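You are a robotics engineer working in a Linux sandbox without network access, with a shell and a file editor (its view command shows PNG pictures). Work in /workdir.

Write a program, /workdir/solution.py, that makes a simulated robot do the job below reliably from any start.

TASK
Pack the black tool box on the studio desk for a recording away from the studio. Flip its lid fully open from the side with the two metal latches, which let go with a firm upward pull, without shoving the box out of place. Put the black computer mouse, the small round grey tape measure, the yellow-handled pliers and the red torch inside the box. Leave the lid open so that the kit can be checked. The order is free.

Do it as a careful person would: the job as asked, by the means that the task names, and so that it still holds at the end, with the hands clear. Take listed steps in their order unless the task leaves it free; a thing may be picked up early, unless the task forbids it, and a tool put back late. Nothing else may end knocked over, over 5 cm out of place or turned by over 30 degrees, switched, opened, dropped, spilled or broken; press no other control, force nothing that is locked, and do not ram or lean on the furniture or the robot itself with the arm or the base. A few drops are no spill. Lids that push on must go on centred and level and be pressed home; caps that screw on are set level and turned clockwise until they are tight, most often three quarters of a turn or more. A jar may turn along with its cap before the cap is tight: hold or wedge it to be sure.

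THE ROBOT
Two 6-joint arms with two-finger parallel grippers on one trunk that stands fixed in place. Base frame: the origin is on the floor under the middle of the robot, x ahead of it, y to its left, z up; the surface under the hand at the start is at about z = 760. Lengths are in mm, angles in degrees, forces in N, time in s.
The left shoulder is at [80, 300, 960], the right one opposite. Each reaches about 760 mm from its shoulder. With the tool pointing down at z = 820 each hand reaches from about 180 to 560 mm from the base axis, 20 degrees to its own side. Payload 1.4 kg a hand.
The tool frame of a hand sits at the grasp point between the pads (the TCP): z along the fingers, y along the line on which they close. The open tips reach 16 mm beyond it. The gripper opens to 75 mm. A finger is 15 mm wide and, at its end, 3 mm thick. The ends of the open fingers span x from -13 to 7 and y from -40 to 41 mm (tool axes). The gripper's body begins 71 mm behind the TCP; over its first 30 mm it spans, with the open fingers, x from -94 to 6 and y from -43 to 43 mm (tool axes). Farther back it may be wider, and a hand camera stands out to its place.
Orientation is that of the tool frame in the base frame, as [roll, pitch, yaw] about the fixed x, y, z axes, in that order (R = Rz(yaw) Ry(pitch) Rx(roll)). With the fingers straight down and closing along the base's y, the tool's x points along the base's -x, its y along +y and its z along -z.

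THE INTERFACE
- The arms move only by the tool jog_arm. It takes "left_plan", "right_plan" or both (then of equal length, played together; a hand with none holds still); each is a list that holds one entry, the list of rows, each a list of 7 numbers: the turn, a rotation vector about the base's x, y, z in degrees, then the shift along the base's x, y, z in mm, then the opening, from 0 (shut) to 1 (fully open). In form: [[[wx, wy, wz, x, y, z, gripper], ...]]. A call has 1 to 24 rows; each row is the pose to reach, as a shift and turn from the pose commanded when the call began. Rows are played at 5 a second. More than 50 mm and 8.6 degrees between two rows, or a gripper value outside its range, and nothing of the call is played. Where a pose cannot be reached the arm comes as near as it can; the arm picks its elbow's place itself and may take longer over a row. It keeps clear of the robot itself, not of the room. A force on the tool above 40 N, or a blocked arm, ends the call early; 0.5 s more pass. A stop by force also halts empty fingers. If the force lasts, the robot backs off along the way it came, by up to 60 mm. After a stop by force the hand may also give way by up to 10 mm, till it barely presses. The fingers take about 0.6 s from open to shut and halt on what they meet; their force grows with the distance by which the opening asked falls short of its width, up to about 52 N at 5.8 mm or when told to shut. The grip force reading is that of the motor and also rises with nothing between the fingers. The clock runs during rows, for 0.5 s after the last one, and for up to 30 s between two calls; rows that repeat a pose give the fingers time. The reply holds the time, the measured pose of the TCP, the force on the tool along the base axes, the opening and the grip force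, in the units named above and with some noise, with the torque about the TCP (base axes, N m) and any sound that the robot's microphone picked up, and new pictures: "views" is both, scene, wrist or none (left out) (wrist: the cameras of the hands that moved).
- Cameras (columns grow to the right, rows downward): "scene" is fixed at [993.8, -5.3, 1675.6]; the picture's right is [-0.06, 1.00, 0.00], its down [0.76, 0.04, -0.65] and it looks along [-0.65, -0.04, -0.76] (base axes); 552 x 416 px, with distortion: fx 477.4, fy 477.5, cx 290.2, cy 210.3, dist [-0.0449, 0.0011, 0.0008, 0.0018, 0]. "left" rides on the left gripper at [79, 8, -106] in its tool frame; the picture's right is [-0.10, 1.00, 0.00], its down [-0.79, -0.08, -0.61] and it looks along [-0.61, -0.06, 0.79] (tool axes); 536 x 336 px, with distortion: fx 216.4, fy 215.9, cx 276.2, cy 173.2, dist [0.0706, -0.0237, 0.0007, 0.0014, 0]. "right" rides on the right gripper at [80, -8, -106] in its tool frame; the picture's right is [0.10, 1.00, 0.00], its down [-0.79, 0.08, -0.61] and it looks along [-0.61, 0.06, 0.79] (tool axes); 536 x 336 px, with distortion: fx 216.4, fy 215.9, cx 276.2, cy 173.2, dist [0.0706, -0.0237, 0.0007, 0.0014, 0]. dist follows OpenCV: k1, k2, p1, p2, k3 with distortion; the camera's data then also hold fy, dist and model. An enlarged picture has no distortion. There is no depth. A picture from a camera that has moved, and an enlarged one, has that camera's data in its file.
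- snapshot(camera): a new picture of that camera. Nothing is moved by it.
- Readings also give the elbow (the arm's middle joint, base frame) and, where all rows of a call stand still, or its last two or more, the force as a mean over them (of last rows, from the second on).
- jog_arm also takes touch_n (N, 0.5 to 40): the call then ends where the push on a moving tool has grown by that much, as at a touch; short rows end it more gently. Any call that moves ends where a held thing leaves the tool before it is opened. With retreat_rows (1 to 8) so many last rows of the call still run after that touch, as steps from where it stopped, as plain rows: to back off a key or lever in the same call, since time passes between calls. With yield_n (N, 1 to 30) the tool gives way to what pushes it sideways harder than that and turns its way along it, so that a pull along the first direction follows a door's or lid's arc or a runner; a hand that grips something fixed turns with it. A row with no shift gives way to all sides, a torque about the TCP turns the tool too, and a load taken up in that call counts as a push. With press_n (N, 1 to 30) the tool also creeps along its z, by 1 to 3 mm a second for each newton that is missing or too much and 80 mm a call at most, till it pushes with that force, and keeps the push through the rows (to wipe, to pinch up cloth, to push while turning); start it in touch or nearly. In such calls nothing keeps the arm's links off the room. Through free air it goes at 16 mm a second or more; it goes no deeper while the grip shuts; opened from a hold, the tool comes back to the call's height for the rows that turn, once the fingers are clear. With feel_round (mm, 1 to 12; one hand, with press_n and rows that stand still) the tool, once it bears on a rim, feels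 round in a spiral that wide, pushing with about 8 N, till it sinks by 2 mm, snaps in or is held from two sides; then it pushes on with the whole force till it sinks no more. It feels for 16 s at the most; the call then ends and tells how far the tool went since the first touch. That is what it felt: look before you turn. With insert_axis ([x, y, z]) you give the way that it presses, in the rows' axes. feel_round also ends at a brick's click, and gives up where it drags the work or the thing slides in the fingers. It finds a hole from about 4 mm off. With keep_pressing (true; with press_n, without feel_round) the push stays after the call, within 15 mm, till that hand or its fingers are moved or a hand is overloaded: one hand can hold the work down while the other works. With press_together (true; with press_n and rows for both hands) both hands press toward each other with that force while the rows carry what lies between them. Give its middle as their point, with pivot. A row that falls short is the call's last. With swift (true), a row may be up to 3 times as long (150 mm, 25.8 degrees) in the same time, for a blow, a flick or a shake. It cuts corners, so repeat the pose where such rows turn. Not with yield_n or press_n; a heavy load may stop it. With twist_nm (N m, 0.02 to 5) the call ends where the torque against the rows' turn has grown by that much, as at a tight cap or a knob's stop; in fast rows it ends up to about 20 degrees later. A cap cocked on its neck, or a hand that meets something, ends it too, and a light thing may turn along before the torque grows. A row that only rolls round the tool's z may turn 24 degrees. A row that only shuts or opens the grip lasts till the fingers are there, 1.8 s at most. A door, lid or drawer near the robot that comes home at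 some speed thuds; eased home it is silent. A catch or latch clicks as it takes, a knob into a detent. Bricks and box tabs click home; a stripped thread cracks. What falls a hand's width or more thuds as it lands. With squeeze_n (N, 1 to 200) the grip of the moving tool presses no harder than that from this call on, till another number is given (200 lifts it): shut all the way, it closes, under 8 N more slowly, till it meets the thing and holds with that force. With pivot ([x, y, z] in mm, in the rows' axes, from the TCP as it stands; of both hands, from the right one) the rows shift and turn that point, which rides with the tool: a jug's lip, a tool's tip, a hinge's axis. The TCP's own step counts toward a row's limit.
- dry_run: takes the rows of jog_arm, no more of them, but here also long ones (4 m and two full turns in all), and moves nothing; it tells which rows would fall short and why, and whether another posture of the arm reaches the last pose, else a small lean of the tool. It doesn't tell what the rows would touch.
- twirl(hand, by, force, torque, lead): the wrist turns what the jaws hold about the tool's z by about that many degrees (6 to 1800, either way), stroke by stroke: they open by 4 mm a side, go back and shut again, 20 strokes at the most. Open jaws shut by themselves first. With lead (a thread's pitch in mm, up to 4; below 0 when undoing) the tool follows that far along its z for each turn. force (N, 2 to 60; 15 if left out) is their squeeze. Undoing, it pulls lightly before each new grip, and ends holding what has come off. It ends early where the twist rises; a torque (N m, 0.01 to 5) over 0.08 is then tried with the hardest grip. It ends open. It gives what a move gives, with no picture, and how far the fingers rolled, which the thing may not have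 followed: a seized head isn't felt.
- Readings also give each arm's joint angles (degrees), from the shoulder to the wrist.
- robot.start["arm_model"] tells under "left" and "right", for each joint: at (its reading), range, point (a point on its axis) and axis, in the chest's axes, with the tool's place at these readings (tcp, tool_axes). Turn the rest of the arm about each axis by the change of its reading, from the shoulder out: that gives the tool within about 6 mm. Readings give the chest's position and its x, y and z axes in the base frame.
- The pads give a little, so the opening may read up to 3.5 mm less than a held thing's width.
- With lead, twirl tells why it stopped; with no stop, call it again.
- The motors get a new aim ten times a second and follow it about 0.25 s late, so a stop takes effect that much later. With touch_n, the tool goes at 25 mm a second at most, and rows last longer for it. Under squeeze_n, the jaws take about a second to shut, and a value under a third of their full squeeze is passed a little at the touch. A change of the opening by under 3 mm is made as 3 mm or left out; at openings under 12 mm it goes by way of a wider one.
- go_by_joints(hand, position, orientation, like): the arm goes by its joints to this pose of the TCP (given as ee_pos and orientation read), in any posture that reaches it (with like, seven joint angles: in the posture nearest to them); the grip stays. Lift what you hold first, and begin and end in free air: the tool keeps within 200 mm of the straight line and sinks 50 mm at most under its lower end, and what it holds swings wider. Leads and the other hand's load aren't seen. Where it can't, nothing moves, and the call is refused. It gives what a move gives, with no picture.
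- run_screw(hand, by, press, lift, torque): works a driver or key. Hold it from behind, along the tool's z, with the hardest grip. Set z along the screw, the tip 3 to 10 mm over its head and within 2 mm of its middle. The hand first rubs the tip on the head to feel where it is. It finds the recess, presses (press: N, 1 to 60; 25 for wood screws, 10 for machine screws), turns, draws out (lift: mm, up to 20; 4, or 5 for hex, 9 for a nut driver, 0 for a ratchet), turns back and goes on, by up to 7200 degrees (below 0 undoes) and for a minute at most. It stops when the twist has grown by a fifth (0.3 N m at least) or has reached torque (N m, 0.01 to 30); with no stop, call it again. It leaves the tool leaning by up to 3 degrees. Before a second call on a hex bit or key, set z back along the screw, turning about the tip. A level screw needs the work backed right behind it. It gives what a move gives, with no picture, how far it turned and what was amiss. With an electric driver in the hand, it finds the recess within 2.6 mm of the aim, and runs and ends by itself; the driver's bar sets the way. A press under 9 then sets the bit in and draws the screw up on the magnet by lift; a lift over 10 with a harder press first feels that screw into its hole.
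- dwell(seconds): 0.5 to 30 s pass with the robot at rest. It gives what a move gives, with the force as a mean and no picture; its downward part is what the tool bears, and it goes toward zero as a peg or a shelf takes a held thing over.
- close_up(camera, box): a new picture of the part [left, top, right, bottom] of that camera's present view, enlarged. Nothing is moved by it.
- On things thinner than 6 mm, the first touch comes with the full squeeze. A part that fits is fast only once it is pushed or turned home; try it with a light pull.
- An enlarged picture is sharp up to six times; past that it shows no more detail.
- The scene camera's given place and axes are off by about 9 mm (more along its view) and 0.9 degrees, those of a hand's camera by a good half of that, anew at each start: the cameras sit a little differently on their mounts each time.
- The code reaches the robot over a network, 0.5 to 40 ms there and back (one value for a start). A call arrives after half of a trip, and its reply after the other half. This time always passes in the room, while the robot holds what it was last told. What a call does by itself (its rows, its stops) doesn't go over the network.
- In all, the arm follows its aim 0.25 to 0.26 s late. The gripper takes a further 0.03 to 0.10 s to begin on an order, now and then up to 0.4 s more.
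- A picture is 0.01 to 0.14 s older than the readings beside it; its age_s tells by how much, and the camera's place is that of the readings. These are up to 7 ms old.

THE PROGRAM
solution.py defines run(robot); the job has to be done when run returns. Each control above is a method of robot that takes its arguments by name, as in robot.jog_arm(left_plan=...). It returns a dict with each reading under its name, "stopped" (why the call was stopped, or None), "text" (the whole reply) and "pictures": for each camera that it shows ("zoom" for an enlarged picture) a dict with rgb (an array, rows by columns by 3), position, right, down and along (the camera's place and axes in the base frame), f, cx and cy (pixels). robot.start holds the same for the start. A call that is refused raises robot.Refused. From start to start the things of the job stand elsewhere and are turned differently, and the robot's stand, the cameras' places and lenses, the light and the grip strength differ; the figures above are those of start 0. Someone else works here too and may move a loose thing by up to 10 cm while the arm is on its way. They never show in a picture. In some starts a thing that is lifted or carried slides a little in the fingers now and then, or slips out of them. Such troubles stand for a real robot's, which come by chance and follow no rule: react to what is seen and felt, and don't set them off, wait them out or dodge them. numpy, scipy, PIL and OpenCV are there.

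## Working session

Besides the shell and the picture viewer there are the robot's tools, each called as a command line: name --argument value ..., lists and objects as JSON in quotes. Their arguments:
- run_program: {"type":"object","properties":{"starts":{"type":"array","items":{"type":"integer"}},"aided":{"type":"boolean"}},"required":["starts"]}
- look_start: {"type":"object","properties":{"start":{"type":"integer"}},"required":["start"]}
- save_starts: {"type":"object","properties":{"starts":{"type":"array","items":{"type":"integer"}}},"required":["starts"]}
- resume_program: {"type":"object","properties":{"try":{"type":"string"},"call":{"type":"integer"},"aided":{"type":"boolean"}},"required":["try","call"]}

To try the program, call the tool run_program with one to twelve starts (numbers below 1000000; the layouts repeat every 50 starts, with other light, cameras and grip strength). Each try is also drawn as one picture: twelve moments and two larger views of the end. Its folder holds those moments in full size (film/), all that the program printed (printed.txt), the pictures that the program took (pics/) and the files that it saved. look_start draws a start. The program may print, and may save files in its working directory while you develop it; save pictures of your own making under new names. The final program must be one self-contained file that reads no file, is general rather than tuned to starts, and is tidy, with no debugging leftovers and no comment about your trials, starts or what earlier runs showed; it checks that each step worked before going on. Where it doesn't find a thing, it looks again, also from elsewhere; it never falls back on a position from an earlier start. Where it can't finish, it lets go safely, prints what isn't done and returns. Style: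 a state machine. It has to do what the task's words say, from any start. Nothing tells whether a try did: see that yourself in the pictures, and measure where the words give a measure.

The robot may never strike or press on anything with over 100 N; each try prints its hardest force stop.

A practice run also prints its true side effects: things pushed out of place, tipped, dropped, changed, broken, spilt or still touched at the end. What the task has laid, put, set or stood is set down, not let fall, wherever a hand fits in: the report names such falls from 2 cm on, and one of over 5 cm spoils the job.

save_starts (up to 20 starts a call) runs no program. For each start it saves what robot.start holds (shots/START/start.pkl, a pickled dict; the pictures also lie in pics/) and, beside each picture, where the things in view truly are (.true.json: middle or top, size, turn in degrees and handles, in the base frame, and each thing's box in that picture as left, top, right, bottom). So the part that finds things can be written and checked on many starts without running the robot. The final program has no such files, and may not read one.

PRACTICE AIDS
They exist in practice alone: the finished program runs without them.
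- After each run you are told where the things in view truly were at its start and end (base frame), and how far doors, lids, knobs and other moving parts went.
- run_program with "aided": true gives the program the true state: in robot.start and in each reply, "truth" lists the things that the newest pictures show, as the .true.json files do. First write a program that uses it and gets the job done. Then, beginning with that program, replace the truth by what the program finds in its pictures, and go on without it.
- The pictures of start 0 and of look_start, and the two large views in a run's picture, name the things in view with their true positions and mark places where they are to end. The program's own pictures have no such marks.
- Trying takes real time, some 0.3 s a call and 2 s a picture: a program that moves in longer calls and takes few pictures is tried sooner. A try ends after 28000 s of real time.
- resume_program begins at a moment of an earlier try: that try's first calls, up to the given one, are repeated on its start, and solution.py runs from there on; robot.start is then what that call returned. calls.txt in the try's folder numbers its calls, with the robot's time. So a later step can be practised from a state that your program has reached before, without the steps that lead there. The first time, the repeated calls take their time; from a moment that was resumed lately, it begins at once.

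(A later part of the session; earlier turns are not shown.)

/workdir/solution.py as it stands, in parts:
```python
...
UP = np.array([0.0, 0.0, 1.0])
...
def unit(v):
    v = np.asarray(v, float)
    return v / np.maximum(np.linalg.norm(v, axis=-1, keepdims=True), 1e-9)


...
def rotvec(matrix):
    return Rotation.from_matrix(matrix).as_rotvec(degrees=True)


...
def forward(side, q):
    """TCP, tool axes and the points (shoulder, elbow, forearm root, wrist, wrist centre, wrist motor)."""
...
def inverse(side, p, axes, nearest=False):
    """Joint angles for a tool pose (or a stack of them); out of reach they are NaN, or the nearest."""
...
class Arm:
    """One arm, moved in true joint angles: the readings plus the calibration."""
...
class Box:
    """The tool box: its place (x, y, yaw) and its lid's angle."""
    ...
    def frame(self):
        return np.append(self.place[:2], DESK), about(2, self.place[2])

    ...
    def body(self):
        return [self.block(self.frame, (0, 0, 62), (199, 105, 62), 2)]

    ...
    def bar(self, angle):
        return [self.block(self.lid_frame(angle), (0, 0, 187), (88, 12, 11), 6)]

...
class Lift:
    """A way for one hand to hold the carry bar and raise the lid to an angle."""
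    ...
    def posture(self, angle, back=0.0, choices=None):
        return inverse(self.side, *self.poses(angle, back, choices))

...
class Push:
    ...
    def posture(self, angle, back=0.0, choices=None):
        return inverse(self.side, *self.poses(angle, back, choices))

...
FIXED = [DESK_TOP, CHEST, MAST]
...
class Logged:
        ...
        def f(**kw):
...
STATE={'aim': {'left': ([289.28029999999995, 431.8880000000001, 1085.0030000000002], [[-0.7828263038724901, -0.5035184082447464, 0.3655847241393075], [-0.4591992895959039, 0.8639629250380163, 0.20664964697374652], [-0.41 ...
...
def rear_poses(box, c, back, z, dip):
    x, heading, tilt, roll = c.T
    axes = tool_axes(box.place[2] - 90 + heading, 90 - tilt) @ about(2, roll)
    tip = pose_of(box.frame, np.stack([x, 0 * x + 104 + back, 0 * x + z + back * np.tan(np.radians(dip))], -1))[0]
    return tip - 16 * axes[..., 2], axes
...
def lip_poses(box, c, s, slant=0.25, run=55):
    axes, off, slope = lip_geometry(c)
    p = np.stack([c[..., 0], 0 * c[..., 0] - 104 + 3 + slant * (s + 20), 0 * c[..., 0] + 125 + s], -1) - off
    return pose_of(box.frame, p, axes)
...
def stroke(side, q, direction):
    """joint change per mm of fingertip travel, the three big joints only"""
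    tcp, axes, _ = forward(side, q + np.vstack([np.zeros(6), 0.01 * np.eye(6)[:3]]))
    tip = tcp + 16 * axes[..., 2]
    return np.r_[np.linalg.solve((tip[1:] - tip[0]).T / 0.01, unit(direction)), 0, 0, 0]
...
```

```bash
cd /workdir
cat > dev/sim.py <<'E'
exec(open('/workdir/solution.py').read())
K=Arm.STIFFNESS; C=np.array([5,5,5,1.5,1.5,1.5])
def jac(side,q):
    Q=q+np.vstack([np.zeros(6),np.degrees(1e-4)*np.eye(6)]); tcp,ax,P=forward(side,Q)
    def J(p): return (p[1:]-p[0]).T/1e-4/1000
    Jw=np.radians(rotvec(ax[1:]@ax[0].T)).T/1e-4
    hand=tcp+ax@np.array([-38,0,-100.]); M=np.diag([.032]*3+[.0018]*3)+0.0015*Jw.T@Jw
    for m,p in ((.45,P[:,1]),(.3,(P[:,0]+P[:,1])/2),(.4,P[:,2]),(.3,(P[:,2]+P[:,3])/2),(.2,P[:,3]),(.46,(P[:,3]+P[:,5])/2),(.35,P[:,4]),(.7,hand)): M=M+m*J(p).T@J(p)
    return M,J(tcp),J(tcp+16*ax[...,2])
def simulate(box,hs,hq,ss,sq,dq,rows,run,point,normal,pre=16.,hrows=(0,),hdir=(0,1),T=0.7,mu=0.25):
    """rows: striker command in mm along dq (from -run); returns tau(t), F(t)"""
    B=box.frame[1][:,1:].T; Mh,Jh,_=jac(hs,hq); Ms,_,Js=jac(ss,sq); Jh3=Jh; Jh=B@Jh; Js=B@Js; dq=np.radians(dq)
    hdq=np.r_[np.linalg.solve(Jh3[:,:3],B.T@unit(hdir))/1000,0,0,0]
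    Mhi,Msi=np.linalg.inv(Mh),np.linalg.inv(Ms)
    mb,ml=1.2,.5; m=mb+ml; zc=(mb*.045+ml*.16)/m; Ib=mb*.0062; I=Ib+mb*(zc-.045)**2+ml*(.0045+(.16-zc)**2)
    x=np.zeros(3); v=np.zeros(3); qh=np.zeros(6); vh=np.zeros(6); qs=-run*dq; vs=np.zeros(6); cs=-run; ch=0; dt=2e-4; out=[]
    def arm(p):
        r=np.array([p[0],p[1]-zc]); c,s=np.cos(x[2]),np.sin(x[2]); r=np.array([c*r[0]-s*r[1],s*r[0]+c*r[1]]); return r,x[:2]+r+[0,zc]-p,v[:2]+v[2]*np.array([-r[1],r[0]])
    cr=lambda r,f:r[0]*f[1]-r[1]*f[0]
    n=np.array(normal,float); t_=np.array([-n[1],n[0]]); point=np.array(point)/1000
    for i in range(int(T/dt)):
        t=i*dt-0.05
        cs+=(np.interp(t,0.2*np.arange(len(rows)+1),[-run,*rows])-cs)*dt/0.04; ch+=(np.interp(t,0.2*np.arange(len(hrows)+1),[0,*hrows])-ch)*dt/0.04
        F=np.array([0,-m*9.81]); Tq=0; body=[]
        r,d,w=arm((0,.191)); fh=(8000*(Jh@qh-d)+80*(Jh@vh-w)+[0,pre])*(pre>0); F=F+fh; Tq+=cr(r,fh)
        for y in (-.095,.095):
            r,d,w=arm((y,0)); N=max(0,-30000*d[1]-150*w[1]+(m*9.81-pre)/2); f=np.array([-.33*N*np.tanh(w[0]/.005),N]); F=F+f; Tq+=cr(r,f); body.append((r,f))
        r,d,w=arm(point); pen=(Js@qs-d)@n; rel=Js@vs-w; N=max(0,6000*pen+70*rel@n*min(pen/3e-4,1)) if pen>0 else 0
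        fs=N*(n+mu*t_*np.tanh(rel@t_/.02)); F=F+fs; Tq+=cr(r,fs)
        if point[1]<.124: body.append((r,fs))
        a=F/m; al=Tq/I; rh=arm((.106,.124))[0]; rb=arm((0,.045))[0]; ab=a+al*np.array([-rb[1],rb[0]])-v[2]**2*rb
        tau=-(Ib*al+cr(rb-rh,mb*(ab+[0,9.81]))-sum(cr(r-rh,f) for r,f in body))
        out.append((t,tau,N,-np.degrees(x[2]),1000*x[0],np.linalg.norm(Js@vs),fh[1]))
        v+=dt*np.r_[a,al]; x+=dt*v
        vh+=dt*Mhi@(K*(ch*hdq-qh)-C*vh-Jh.T@(fh-[0,pre])); qh+=dt*vh
        vs+=dt*Msi@(K*(cs*dq-qs)-C*vs-Js.T@fs); qs+=dt*vs
    return np.array(out)
def brief(o):
    av=lambda y,ms:np.convolve(y,np.ones(ms*5)/ms/5,'valid').max()
    hit=np.argmax(o[:,2]>0)
    def barrier(deg):
        for thr in np.arange(1.3,6,.05):
            w=a=0
            for tau in o[::5,1]:
                w+=(tau-thr)/.007*1e-3; a+=w*1e-3
                if a<0: a=w=0
                if a>np.radians(deg): break
            else: return thr
    return 'v %.2f t %.2f F %.0f/%.0f  tau peak %.2f 20ms %.2f 50ms %.2f bar.3 %.2f bar1 %.2f tilt %.0f'%(o[hit-1,5],o[hit,0],o[:,2].max(),av(o[:,2],20),o[:,1].max(),av(o[:,1],20),av(o[:,1],50),barrier(.3),barrier(1),o[:,3].max())
E
cat > /tmp/t.py <<'E'
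exec(open('/workdir/dev/sim.py').read())
box=Box(STATE['place']); B=box.frame[1]
lift=Lift(box,'left',15,FIXED); hq=lift.posture(0)
def flick(c,side='right'):
    q=inverse(side,*lip_poses(box,np.array(c,float),0,0)); J=jac(side,q)[2]
    return q,stroke(side,q,UP),(J[2,3:]**2).sum()
q,dq,l2=flick([-3,-19.1,12.5,-98.3]); print(q,l2)
S=lambda rows,run=45,**k:brief(simulate(box,'left',hq,'right',q,dq,rows,run,(-109,127),(0.3,.95),**k))
for name,a,k in (('hold80',(80,),{}),('pulse100',(100,-45),{}),('hold100',(100,),{}),('2rows',(100,200,100),{}),('nohold',(100,),dict(pre=0)),('yank40',(100,),dict(hrows=(40,))),('yank100 pre5',(100,),dict(hrows=(100,),pre=5)),('yank140 pre1',(100,),dict(hrows=(140,),pre=1)),('run10',(140,),dict(run=10)),('run25',(125,),dict(run=25)),('run70',(80,150),dict(run=70))):
    print(name,S(a,**k))
for c in ([-3,-45,12,-98],[-3,20,12,-98],[-3,-19,30,-98],[-3,-60,25,-98]):
    q,dq,l2=flick(c); print(c,q,round(l2,3),S((100,)))
box=Box([555,115,82.]); B=box.frame[1]; lift=Lift(box,'left',15,FIXED); hq=lift.posture(0)
q=inverse('right',*rear_poses(box,np.array([0,0,14.5,-74]),0,108,0)); dq=stroke('right',q,-B[:,1]); print(q)
S=lambda rows,run=70,z=108,**k:brief(simulate(box,'left',hq,'right',q,dq,rows,run,(104,z),(-1,0),**k))
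for name,a,k in (('pulse45',(45,-70),{}),('pulse55',(55,-70),{}),('hold30',(30,),{}),('pulse80',(80,-70),{}),('z120',(80,-70),dict(z=120)),('yank',(80,-70),dict(hrows=(60,0),hdir=(1,1))),('yankback',(80,-70),dict(hrows=(80,0),hdir=(1,0))),('run40',(110,-40),dict(run=40))):
    print(name,S(a,pre=17.5,**k))
dq=stroke('right',q,-B[:,1]-0.5*UP); print('dip',S((80,-70),pre=17.5))
E
export OMP_NUM_THREADS=1; time python3 /tmp/t.py
```

```text
[ 66.3  65.   58.4  43.8 -77.2 -21.4] 0.033402121698004064
hold80 v 0.60 t 0.21 F 38/16  tau peak 7.08 20ms 3.16 50ms 2.47 bar.3 3.70 bar1 3.10 tilt 26
pulse100 v 0.65 t 0.20 F 41/18  tau peak 7.67 20ms 3.35 50ms 2.61 bar.3 3.65 bar1 3.15 tilt 20
hold100 v 0.65 t 0.20 F 41/18  tau peak 7.67 20ms 3.35 50ms 2.63 bar.3 3.65 bar1 3.15 tilt 33
2rows v 0.65 t 0.20 F 41/18  tau peak 7.67 20ms 3.35 50ms 2.65 bar.3 3.65 bar1 3.15 tilt 59
nohold v 0.65 t 0.20 F 41/18  tau peak 6.13 20ms 2.87 50ms 2.24 bar.3 3.00 bar1 2.60 tilt 27
yank40 v 0.68 t 0.21 F 36/15  tau peak 7.12 20ms 3.25 50ms 2.57 bar.3 3.90 bar1 3.25 tilt 23
yank100 pre5 v 0.64 t 0.20 F 41/17  tau peak 7.86 20ms 3.40 50ms 2.69 bar.3 3.90 bar1 3.25 tilt 20
yank140 pre1 v 0.64 t 0.20 F 39/17  tau peak 7.58 20ms 3.33 50ms 2.66 bar.3 4.00 bar1 3.35 tilt 16
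run10 v 0.29 t 0.13 F 16/9  tau peak 3.63 20ms 2.26 50ms 2.05 bar.3 2.30 bar1 2.10 tilt 47
run25 v 0.49 t 0.17 F 29/14  tau peak 5.67 20ms 2.88 50ms 2.41 bar.3 3.15 bar1 2.70 tilt 42
run70 v 0.80 t 0.23 F 52/21  tau peak 9.40 20ms 3.77 50ms 2.83 bar.3 5.00 bar1 4.05 tilt 47
numpy/linalg/_linalg.py:2431: RuntimeWarning: invalid value encountered in det
  r = _umath_linalg.det(a, signature=signature)
Traceback (most recent call last):
  File "/tmp/t.py", line 12, in <module>
    q,dq,l2=flick(c); print(c,q,round(l2,3),S((100,)))
            ~~~~~^^^
  File "/tmp/t.py", line 5, in flick
    q=inverse(side,*lip_poses(box,np.array(c,float),0,0)); J=jac(side,q)[2]
                                                             ~~~^^^^^^^^
  File "<string>", line 6, in jac
  File "<string>", line 30, in rotvec
  File "scipy/spatial/transform/_rotation.pyx", line 1159, in scipy.spatial.transform._rotation.Rotation.from_matrix
numpy.linalg.LinAlgError: SVD did not converge

real	0m4.546s
user	0m4.446s
sys	0m0.032s
```

```bash
cd /workdir; ls; ls dev; ls runs | tail -40; wc -l dev/p*.py
```

```text
dev
pics
runs
shots
solution.py
start0
view
boxP.pkl
build.sh
common.py
data.py
dry.py
fake.py
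feas.py
feas2.py
kin.py
lib0.py
mkstate.py
mont.py
ov_arm.py
p1_kin.py
p2_eye.py
p2b_cal.py
p2c_find.py
p3_arm.py
p4_box.py
p6_job.py
probe_bot.py
probe_latch.py
sfm.py
sim.py
state.py
t1.py
t10.py
t11.py
t12.py
t13.py
t14.py
t15.py
t16.py
t17.py
t18.py
t19.py
t2.py
t20.py
t21.py
t22.py
t23.py
t24.py
t25.py
t3.py
t4.py
t5.py
t6.py
t7.py
t8.py
t9.py
tail_lid.py
tail_log.py
tail_res.py
x1.py
x2.py
x3.py
x4.py
x5.py
x6.py
x7.py
x7lib.py
x8.py
x9.py
002_start1
005_start21
006_start40
007_start40
008_start40
009_start47
010_start40
011_start40
012_start40
013_start40
014_start40
015_start1
015_start10
015_start22
015_start3
016_start22
017_start2
017_start7
018_start15
018_start16
019_start15
020_start15
021_start15
022_start15
023_start15
024_start15
024_start19
024_start23
024_start32
024_start33
024_start34
024_start38
024_start65
025_start15
026_start15
027_start16
028_start16
029_start16
030_start16
031_start16
  269 dev/p1_kin.py
  130 dev/p2_eye.py
   98 dev/p2b_cal.py
  125 dev/p2c_find.py
  147 dev/p3_arm.py
  151 dev/p4_box.py
  135 dev/p6_job.py
   51 dev/probe_bot.py
   40 dev/probe_latch.py
 1146 total
```

```bash
cd /workdir; cat dev/p1_kin.py; cat dev/p2_eye.py
```

```text
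import copy
import functools
import itertools

import cv2
import numpy as np
from scipy.spatial.transform import Rotation

DESK = 760.0
OPEN = 75.0
UP = np.array([0.0, 0.0, 1.0])
SIDES = {"left": 1.0, "right": -1.0}
RANDOM = np.random.default_rng(1)


# ---------------------------------------------------------------- geometry

def unit(v):
    v = np.asarray(v, float)
    return v / np.maximum(np.linalg.norm(v, axis=-1, keepdims=True), 1e-9)


def turn(axis, degrees):
    """Rotation matrix (or a stack of them) about an axis."""
    vectors = np.multiply.outer(np.asarray(degrees, float), unit(axis))
    return Rotation.from_rotvec(vectors.reshape(-1, 3), degrees=True).as_matrix().reshape(vectors.shape[:-1] + (3, 3))


def rotvec(matrix):
    return Rotation.from_matrix(matrix).as_rotvec(degrees=True)


def rotmat(vector):
    return Rotation.from_rotvec(vector, degrees=True).as_matrix()


def wrap(degrees, period=360.0):
    return (degrees + period / 2) % period - period / 2


def about(axis, degrees):
    """Rotation matrices about the x (0), y (1) or z (2) axis."""
    angle = np.radians(np.asarray(degrees, float))
    i, j = (axis + 1) % 3, (axis + 2) % 3
    matrix = np.zeros(angle.shape + (3, 3))
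    matrix[..., axis, axis] = 1
    matrix[..., i, i] = matrix[..., j, j] = np.cos(angle)
    matrix[..., j, i], matrix[..., i, j] = np.sin(angle), -np.sin(angle)
    return matrix


def apply(matrix, vector):
    return (matrix @ np.asarray(vector, float)[..., None])[..., 0]


def tool_axes(yaw, tilt=0.0, lean=0.0):
    """Fingers down with the camera behind them, seen along `yaw`; `tilt` swings
    the fingers forward about the closing line, `lean` swings them sideways."""
    return about(2, yaw) @ about(0, lean) @ about(1, 180.0 - np.asarray(tilt))


def grid(*axes):
    return np.stack(np.meshgrid(*axes, indexing="ij"), -1).reshape(-1, len(axes)).astype(float)


def pose_of(frame, point, axes=np.eye(3)):
    """A point and axes given in a frame (origin, axes), in the base frame."""
    return frame[0] + apply(frame[1], point), frame[1] @ axes


def climb(score, points, spread, rounds=6, keep=8, children=200, low=-np.inf, high=np.inf):
    """Best point and score of a random search that narrows round the best of `points`."""
    values = score(points)
    for i in range(rounds):
        best = np.argsort(-values)[:keep]
        noise = RANDOM.normal(size=(children, points.shape[1]))
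        noise *= (RANDOM.uniform(size=noise.shape) < 0.7) * np.multiply(spread, 0.15 ** (i / rounds))
        new = np.clip(points[RANDOM.choice(best, children)] + noise, low, high)
        points, values = np.vstack([points[best], new]), np.append(values[best], score(new))
    return points[values.argmax()], values.max()


def search(score, low, high, count=2000, rounds=6):
    """Best point and score between two corners."""
    low, high = np.array(low, float), np.array(high, float)
    points = RANDOM.uniform(low, high, (count, len(low)))
    return climb(score, points, 0.12 * (high - low), rounds, max(count // 200, 8), max(count // 6, 200), low, high)


# -------------------------------------------------------------- kinematics
# Joints: base yaw, shoulder, elbow, wrist pitch, wrist yaw, roll (degrees).

Q_LOW = np.array([-120.0, -88.0, 2.0, -88.0, -88.0, -118.0])
Q_HIGH = np.array([120.0, 118.0, 175.0, 88.0, 88.0, 118.0])
SHOULDER, UPPER_ARM, FOREARM, WRIST, HAND, CRANK = 20.0, 264.0, 252.2, 74.0, 166.3, 44.0
FOREARM_BEND = np.arctan2(60.0, 245.0)


def arm_base(side):
    return np.array([60.0, 300.0 * SIDES[side], 960.0])


def forward(side, q):
    """TCP, tool axes and the points (shoulder, elbow, forearm root, wrist, wrist centre, wrist motor)."""
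    yaw, shoulder, elbow, pitch, swing, roll = np.moveaxis(np.radians(q), -1, 0)[..., None]
    out = np.concatenate([np.cos(yaw), np.sin(yaw), 0 * yaw], -1)
    across = np.cross(UP, out)

    def along(angle):
        return np.sin(angle) * out + np.cos(angle) * UP

    slope = shoulder + elbow + pitch
    p_shoulder = arm_base(side) + SHOULDER * out
    p_elbow = p_shoulder + UPPER_ARM * along(shoulder)
    p_wrist = p_elbow + FOREARM * along(shoulder + elbow - FOREARM_BEND)
    p_centre = p_wrist + WRIST * along(slope)
    z = np.cos(swing) * along(slope) + np.sin(swing) * across
    x0 = along(slope + np.pi / 2)
    x = np.cos(roll) * x0 + np.sin(roll) * np.cross(z, x0)
    p_root = p_elbow + 60 * along(shoulder + elbow - np.pi / 2)
    points = np.stack([p_shoulder, p_elbow, p_root, p_wrist, p_centre, p_centre - 84 * x0], -2)
    return p_centre + HAND * z + CRANK * x, np.stack([x, np.cross(z, x), z], -1), points


def inverse(side, p, axes, nearest=False):
    """Joint angles for a tool pose (or a stack of them); out of reach they are NaN, or the nearest."""
    x, z = axes[..., 0], axes[..., 2]
    w = p - HAND * z - CRANK * x - arm_base(side)
    x, z = np.broadcast_to(x, w.shape), np.broadcast_to(z, w.shape)
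    yaw = np.arctan2(w[..., 1], w[..., 0])
    out = np.stack([np.cos(yaw), np.sin(yaw), 0 * yaw], -1)
    swing = np.arcsin(np.clip((z * np.cross(UP, out)).sum(-1), -1, 1))
    slope = np.arctan2((z * out).sum(-1), z[..., 2]) % (2 * np.pi)
    r = (w * out).sum(-1) - WRIST * np.sin(slope) - SHOULDER
    h = w[..., 2] - WRIST * np.cos(slope)
    cosine = (r * r + h * h - UPPER_ARM ** 2 - FOREARM ** 2) / (2 * UPPER_ARM * FOREARM)
    bend = np.arccos(np.clip(cosine, -1, 1) if nearest else np.where(abs(cosine) <= 1, cosine, np.nan))
    shoulder = np.arctan2(r, h) - np.arctan2(FOREARM * np.sin(bend), UPPER_ARM + FOREARM * np.cos(bend))
    elbow = bend + FOREARM_BEND
    x0 = np.cos(slope)[..., None] * out - np.sin(slope)[..., None] * UP
    roll = np.arctan2((x * np.cross(z, x0)).sum(-1), (x * x0).sum(-1))
    return np.degrees(np.stack([yaw, shoulder, elbow, slope - shoulder - elbow, swing, roll], -1))


def joint_room(q):
    """Degrees left to the nearest joint limit or to the stretched elbow."""
    room = np.minimum(q - Q_LOW, Q_HIGH - q).min(-1)
    return np.nan_to_num(np.minimum(room, (q[..., 2] - 25.0) / 2), nan=-99.0)


# -------------------------------------------------------------- collisions

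class Solid:
    """A box with rounded edges; with zero half sizes also a capsule or a ball."""

    def __init__(self, centre, half=(0, 0, 0), axes=np.eye(3), radius=0.0):
        self.centre, self.half = np.asarray(centre, float), np.asarray(half, float)
        self.axes, self.radius = axes, radius

    def distance(self, points):
        d = abs((points - self.centre) @ self.axes) - self.half
        outside = np.maximum(d, 0)
        return np.sqrt((outside * outside).sum(-1)) + np.minimum(d.max(-1), 0) - self.radius

    def hides(self, eye, points):
        start, ray = (eye - self.centre) @ self.axes, (points - eye) @ self.axes + 1e-9
        a, b = (-self.half - self.radius - start) / ray, (self.half + self.radius - start) / ray
        return np.maximum(np.minimum(a, b).max(-1), 0) < np.minimum(np.maximum(a, b).min(-1), 1)


class Balls:
    """Several balls as one obstacle."""

    def __init__(self, centres, radii):
        self.centres, self.radii = centres, radii

    def distance(self, points):
        squares = (points * points).sum(-1)[..., None] - 2 * points @ self.centres.T + (self.centres ** 2).sum(-1)
        return (np.sqrt(np.maximum(squares, 0)) - self.radii).min(-1)


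DESK_TOP = Solid([700, 0, DESK - 100], [1500, 1500, 100])
CHEST = Solid([50, 0, 835], [128, 445, 40])
MAST = Solid([0, 0, 1300], [0, 0, 450], radius=40)


def hand_balls(opening):
    """Balls (x, y, z, radius) in the tool frame that cover fingers, body and camera."""
    finger = [(2, 12, 4), (-6, 12, 4), (1, -2, 5), (-16, -2, 5), (-1, -20, 7), (-30, -20, 7),
              (-3, -42, 10), (-27, -42, 10), (-51, -42, 10), (-6, -68, 13), (-44, -68, 13), (-82, -68, 13)]
    balls = [(x, s * (opening / 2 + r - 2), z, r) for x, z, r in finger for s in (-1, 1)]
    balls += [(x, y, -86, 18) for x in (-12, -76) for y in (-27, 0, 27)]
    balls += [(-44, 0, -120, 33), (2, 0, -126, 9), (26, 0, -123, 9), (52, 0, -120, 9), (84, 0, -113, 22)]
    return np.array(balls, float)


ARM_MIX = np.array([(1 - t, t, 0, 0, 0, 0) for t in (0.4, 0.6, 0.8, 1.0)]
                   + [(0, 0, 1 - t, t, 0, 0) for t in np.linspace(0, 1, 8)]
                   + [(0, 0, 0, 0.5, 0.5, 0), (0, 0, 0, 0, 1, 0), (0, 0, 0, 0, 0.45, 0.55), (0, 0, 0, 0, 0, 1)])
ARM_RADII = np.array([40] * 4 + [36] * 7 + [42, 36, 35, 39, 39], float)


def arm_balls(side, q, hand):
    """Centres (..., n, 3) and radii (n) of balls over the whole arm; `hand` are those in the tool frame."""
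    tcp, axes, points = forward(side, q)
    centres = [tcp[..., None, :] + hand[:, :3] @ np.swapaxes(axes, -1, -2), ARM_MIX @ points]
    return np.concatenate(centres, -2), np.concatenate([hand[:, 3], ARM_RADII])


def clearance(side, q, hand, solids):
    """Smallest gap in mm between the arm and the solids, for each posture."""
    centres, radii = arm_balls(side, np.nan_to_num(q), hand)
    gaps = [(solid.distance(centres) - radii).min(-1) for solid in solids]
    return np.where(np.isnan(q).any(-1), -99.0, np.min(gaps, 0))


Q_WEIGHT = np.array([1.0, 1.0, 0.8, 0.6, 0.5, 0.3])


def joint_line(a, b, step=2.0):
    count = int(np.linalg.norm((b - a) * Q_WEIGHT) / step) + 1
    return a + (b - a) * np.linspace(0, 1, count + 1)[:, None]


def find_path(start, goal, is_free, rounds=1200):
    """Corners of a free path in joint space (two random trees, then short cuts), or None."""
    def passable(a, b):
        return is_free(joint_line(a, b)).all()

    if passable(start, goal):
        return [start, goal]
    trees = [([start], [None]), ([goal], [None])]

    def grow(tree, target):
        nodes, parents = tree
        near = int(np.argmin(np.linalg.norm((np.array(nodes) - target) * Q_WEIGHT, axis=1)))
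        line = joint_line(nodes[near], target)
        free = np.append(is_free(line), False)
        reach = int(np.argmin(free)) - 1
        if reach > 0:
            nodes.append(line[reach] if reach == len(line) - 1 else line[(reach + 1) * 2 // 3])
            parents.append(near)
        return reach > 0, reach == len(line) - 1

    def branch(tree):
        nodes, parents = tree
        index, out = len(nodes) - 1, []
        while index is not None:
            out.append(nodes[index])
            index = parents[index]
        return out

    for i in range(rounds):
        middle = start + (goal - start) * RANDOM.uniform()
        spread = np.array([15, 25, 25, 30, 20, 20]) * (0.5 + min(i / 150, 1.5))
        target = np.clip(middle + RANDOM.normal(size=6) * spread, Q_LOW + 5, Q_HIGH - 5)
        first, second = trees[i % 2], trees[1 - i % 2]
        if grow(first, target)[0] and grow(second, first[0][-1])[1]:
            break
    else:
        return None
    path = branch(trees[0])[::-1] + branch(trees[1])[1:]
    for _ in range(40):
        i, j = sorted(RANDOM.choice(len(path) - 1, 2))
        a = path[i] + (path[i + 1] - path[i]) * RANDOM.uniform()
        b = path[j] + (path[j + 1] - path[j]) * RANDOM.uniform()
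        if i < j and passable(a, b):
            path = path[:i + 1] + [a, b] + path[j + 1:]
    return path


# ---------------------------------------------------------------- pictures

GRIPPER_OUTLINE = np.array([(210, 128), (232, 128), (240, 245), (310, 245), (312, 135), (342, 135),
                            (480, 260), (470, 336), (80, 336), (70, 255)])
CHANNELS = {"grey": ((1 / 3, 1 / 3, 1 / 3), 0.012), "red": ((1, -0.7, -0.3), 0.07), "yellow": ((0.4, 0.6, -1), 0.07)}


def blur(image, sigma):
    return cv2.GaussianBlur(image, (0, 0), sigma)


def reading_pose(reply, side):
    return (np.array(reply[side + "_ee_pos"], float),
            Rotation.from_euler("xyz", reply[side + "_orientation"], degrees=True).as_matrix())


class View:
    """A hand camera's picture without distortion; `position` and `axes` are set by the calibration."""

    def __init__(self, side, reply):
        picture = reply["pictures"][side]
        tcp, tool = reading_pose(reply, side)
        self.side, self.q = side, inverse(side, tcp, tool, nearest=True)
        self.position = np.array(picture["position"], float)
        self.axes = np.stack([picture["right"], picture["down"], picture["along"]], 1).astype(float)
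        self.mount = (tool.T @ (self.position - tcp), tool.T @ self.axes)
        self.focal = np.array([picture["f"], picture.get("fy", picture["f"])], float)
        self.middle = np.array([picture["cx"], picture["cy"]], float)
        lens = np.array([[self.focal[0], 0, self.middle[0]], [0, self.focal[1], self.middle[1]], [0, 0, 1]])
        height, width = picture["rgb"].shape[:2]
        maps = cv2.initUndistortRectifyMap(lens, np.array(picture.get("dist", np.zeros(5)), float), None, lens,
                                           (width, height), cv2.CV_32FC1)
        self.rgb = cv2.remap(np.ascontiguousarray(picture["rgb"]), *maps, cv2.INTER_CUBIC, None, cv2.BORDER_REPLICATE)
        self.mask = ((maps[0] > 2) & (maps[0] < width - 3) & (maps[1] > 2) & (maps[1] < height - 3)).astype(np.uint8)
        cv2.fillPoly(self.mask, [GRIPPER_OUTLINE], 0)
        self.fields = {}

    def pixels(self, points):
        seen = (points - self.position) @ self.axes
        return (seen[..., :2] / np.maximum(seen[..., 2:], 1) * self.focal + self.middle).astype(np.float32)

    def shows(self, points, screens=()):
        pixels = self.pixels(points)
        inside = ((pixels > -15) & (pixels < np.add(self.mask.shape[::-1], 15))).all(1)
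        return inside & ~np.any([screen.hides(self.position, points) for screen in screens], 0)

    def field(self, channel, sigma):
        if (channel, sigma) not in self.fields:
            self.fields[channel, sigma] = edge_field(self.edges(channel), self.mask, sigma)
        return self.fields[channel, sigma]

    def slopes(self, channel):
        image = blur(np.log(self.rgb.astype(np.float32) + 10) @ np.float32(CHANNELS[channel][0]), 0.9)
        return cv2.Scharr(image, -1, 1, 0) / 32, cv2.Scharr(image, -1, 0, 1) / 32

    def edges(self, channel):
        """Edge strength times (cos, sin) of twice the edge's angle, so that its polarity does not matter."""
        gx, gy = self.slopes(channel)
        norm = 3.0 * blur(gx * gx + gy * gy, 3.5) + CHANNELS[channel][1] ** 2
        return np.dstack([(gx * gx - gy * gy) / norm, 2 * gx * gy / norm])

    def busy(self):
        """How much goes on near each pixel, beside the mask."""
        square = np.hypot(*self.slopes("grey")) ** 2
        return np.dstack([blur(square / (square + 0.06 ** 2), 2) * self.mask, self.mask]).astype(np.float32)

    def features(self):
        """Rays and descriptors of the picture's distinctive points."""
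        grey = (255 * np.sqrt(self.rgb.mean(2) / 255)).astype(np.uint8)
        points, found = cv2.SIFT_create(1500, contrastThreshold=0.012).detectAndCompute(grey, self.mask)
        if len(points) < 2:
            return np.zeros((2, 3)), np.zeros((2, 128), np.float32)
        flat = (np.array([point.pt for point in points]) - self.middle) / self.focal
        return np.c_[flat, np.ones(len(flat))], np.sqrt(found / found.sum(1, keepdims=True))


# ------------------------------------------------------------ edge matching
# A shape is a table of edge pieces: point, tangent, facing, rounding radius
# and the cosine down to which the piece faces the camera.

def edge(corners, facing, radius=0.0, limit=0.1, step=10.0):
    """Pieces along a polyline; `facing` is a direction or a function of the points."""
    corners = np.array(corners, float)
    run = np.r_[0, np.cumsum(np.linalg.norm(np.diff(corners, axis=0), axis=1))]
    stops = np.linspace(0, run[-1], max(int(round(run[-1] / step)), 1) + 1)
    ends = np.stack([np.interp(stops, run, column) for column in corners.T], 1)
    points = (ends[1:] + ends[:-1]) / 2
    faces = unit(facing(points) if callable(facing) else np.tile(facing, (len(points), 1)))
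    return np.c_[points, unit(np.diff(ends, axis=0)), faces, np.tile([radius, limit], (len(points), 1))]


def mirrored(shape, axis):
    flip = np.ones(11)
    flip[[axis, axis + 3, axis + 6]] = -1
    return np.vstack([shape, shape * flip])


def edge_field(edges, mask, sigma):
    soft = blur(edges * mask[..., None], sigma) * (1 + sigma * sigma) ** 0.4 if sigma else edges * mask[..., None]
    return np.dstack([soft, mask]).astype(np.float32)


def project_edges(shape, centres, axes, view):
    """Pixels, picture normals and weights of a shape's pieces, for a stack of poses."""
    shape = shape.astype(np.float32)
    point, tangent, facing, (radius, limit) = shape[:, :3], shape[:, 3:6], shape[:, 6:9], shape[:, 9:].T
    back = np.swapaxes(axes, -1, -2)
    ray = point - apply(back, view.position - centres).astype(np.float32)[:, None]
    depth = np.sqrt(np.einsum("nek,nek->ne", ray, ray))
    normal = np.cross(tangent, ray)
    length = np.sqrt(np.einsum("nek,nek->ne", normal, normal)) + 1e-6
    side = np.einsum("nek,ek->ne", normal, facing) / length
    shown = np.where(radius > 0, abs(side), -np.einsum("nek,ek->ne", ray, facing) / depth) > limit
    to_camera = (back @ view.axes).astype(np.float32)
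    seen = (ray + normal * (np.sign(side) * radius / length)[..., None]) @ to_camera
    normal = (normal @ to_camera)[..., :2]
    pixels = seen[..., :2] / np.maximum(seen[..., 2:], 1) * np.float32(view.focal) + np.float32(view.middle)
    return pixels, normal, shown * length / depth * np.minimum(1, 330 / depth)


def edge_support(shape, centres, axes, view, field):
    """For each piece of the shape: how much edge the picture shows along it, and how much it could show."""
    pixels, normal, weight = project_edges(shape, centres, axes, view)
    found = cv2.remap(field, pixels, None, cv2.INTER_LINEAR)
    nx, ny = normal[..., 0], normal[..., 1]
    along = (found[..., 0] * (nx * nx - ny * ny) + found[..., 1] * 2 * nx * ny) / (nx * nx + ny * ny + 1e-6)
    return weight * along, weight * found[..., 2]
```

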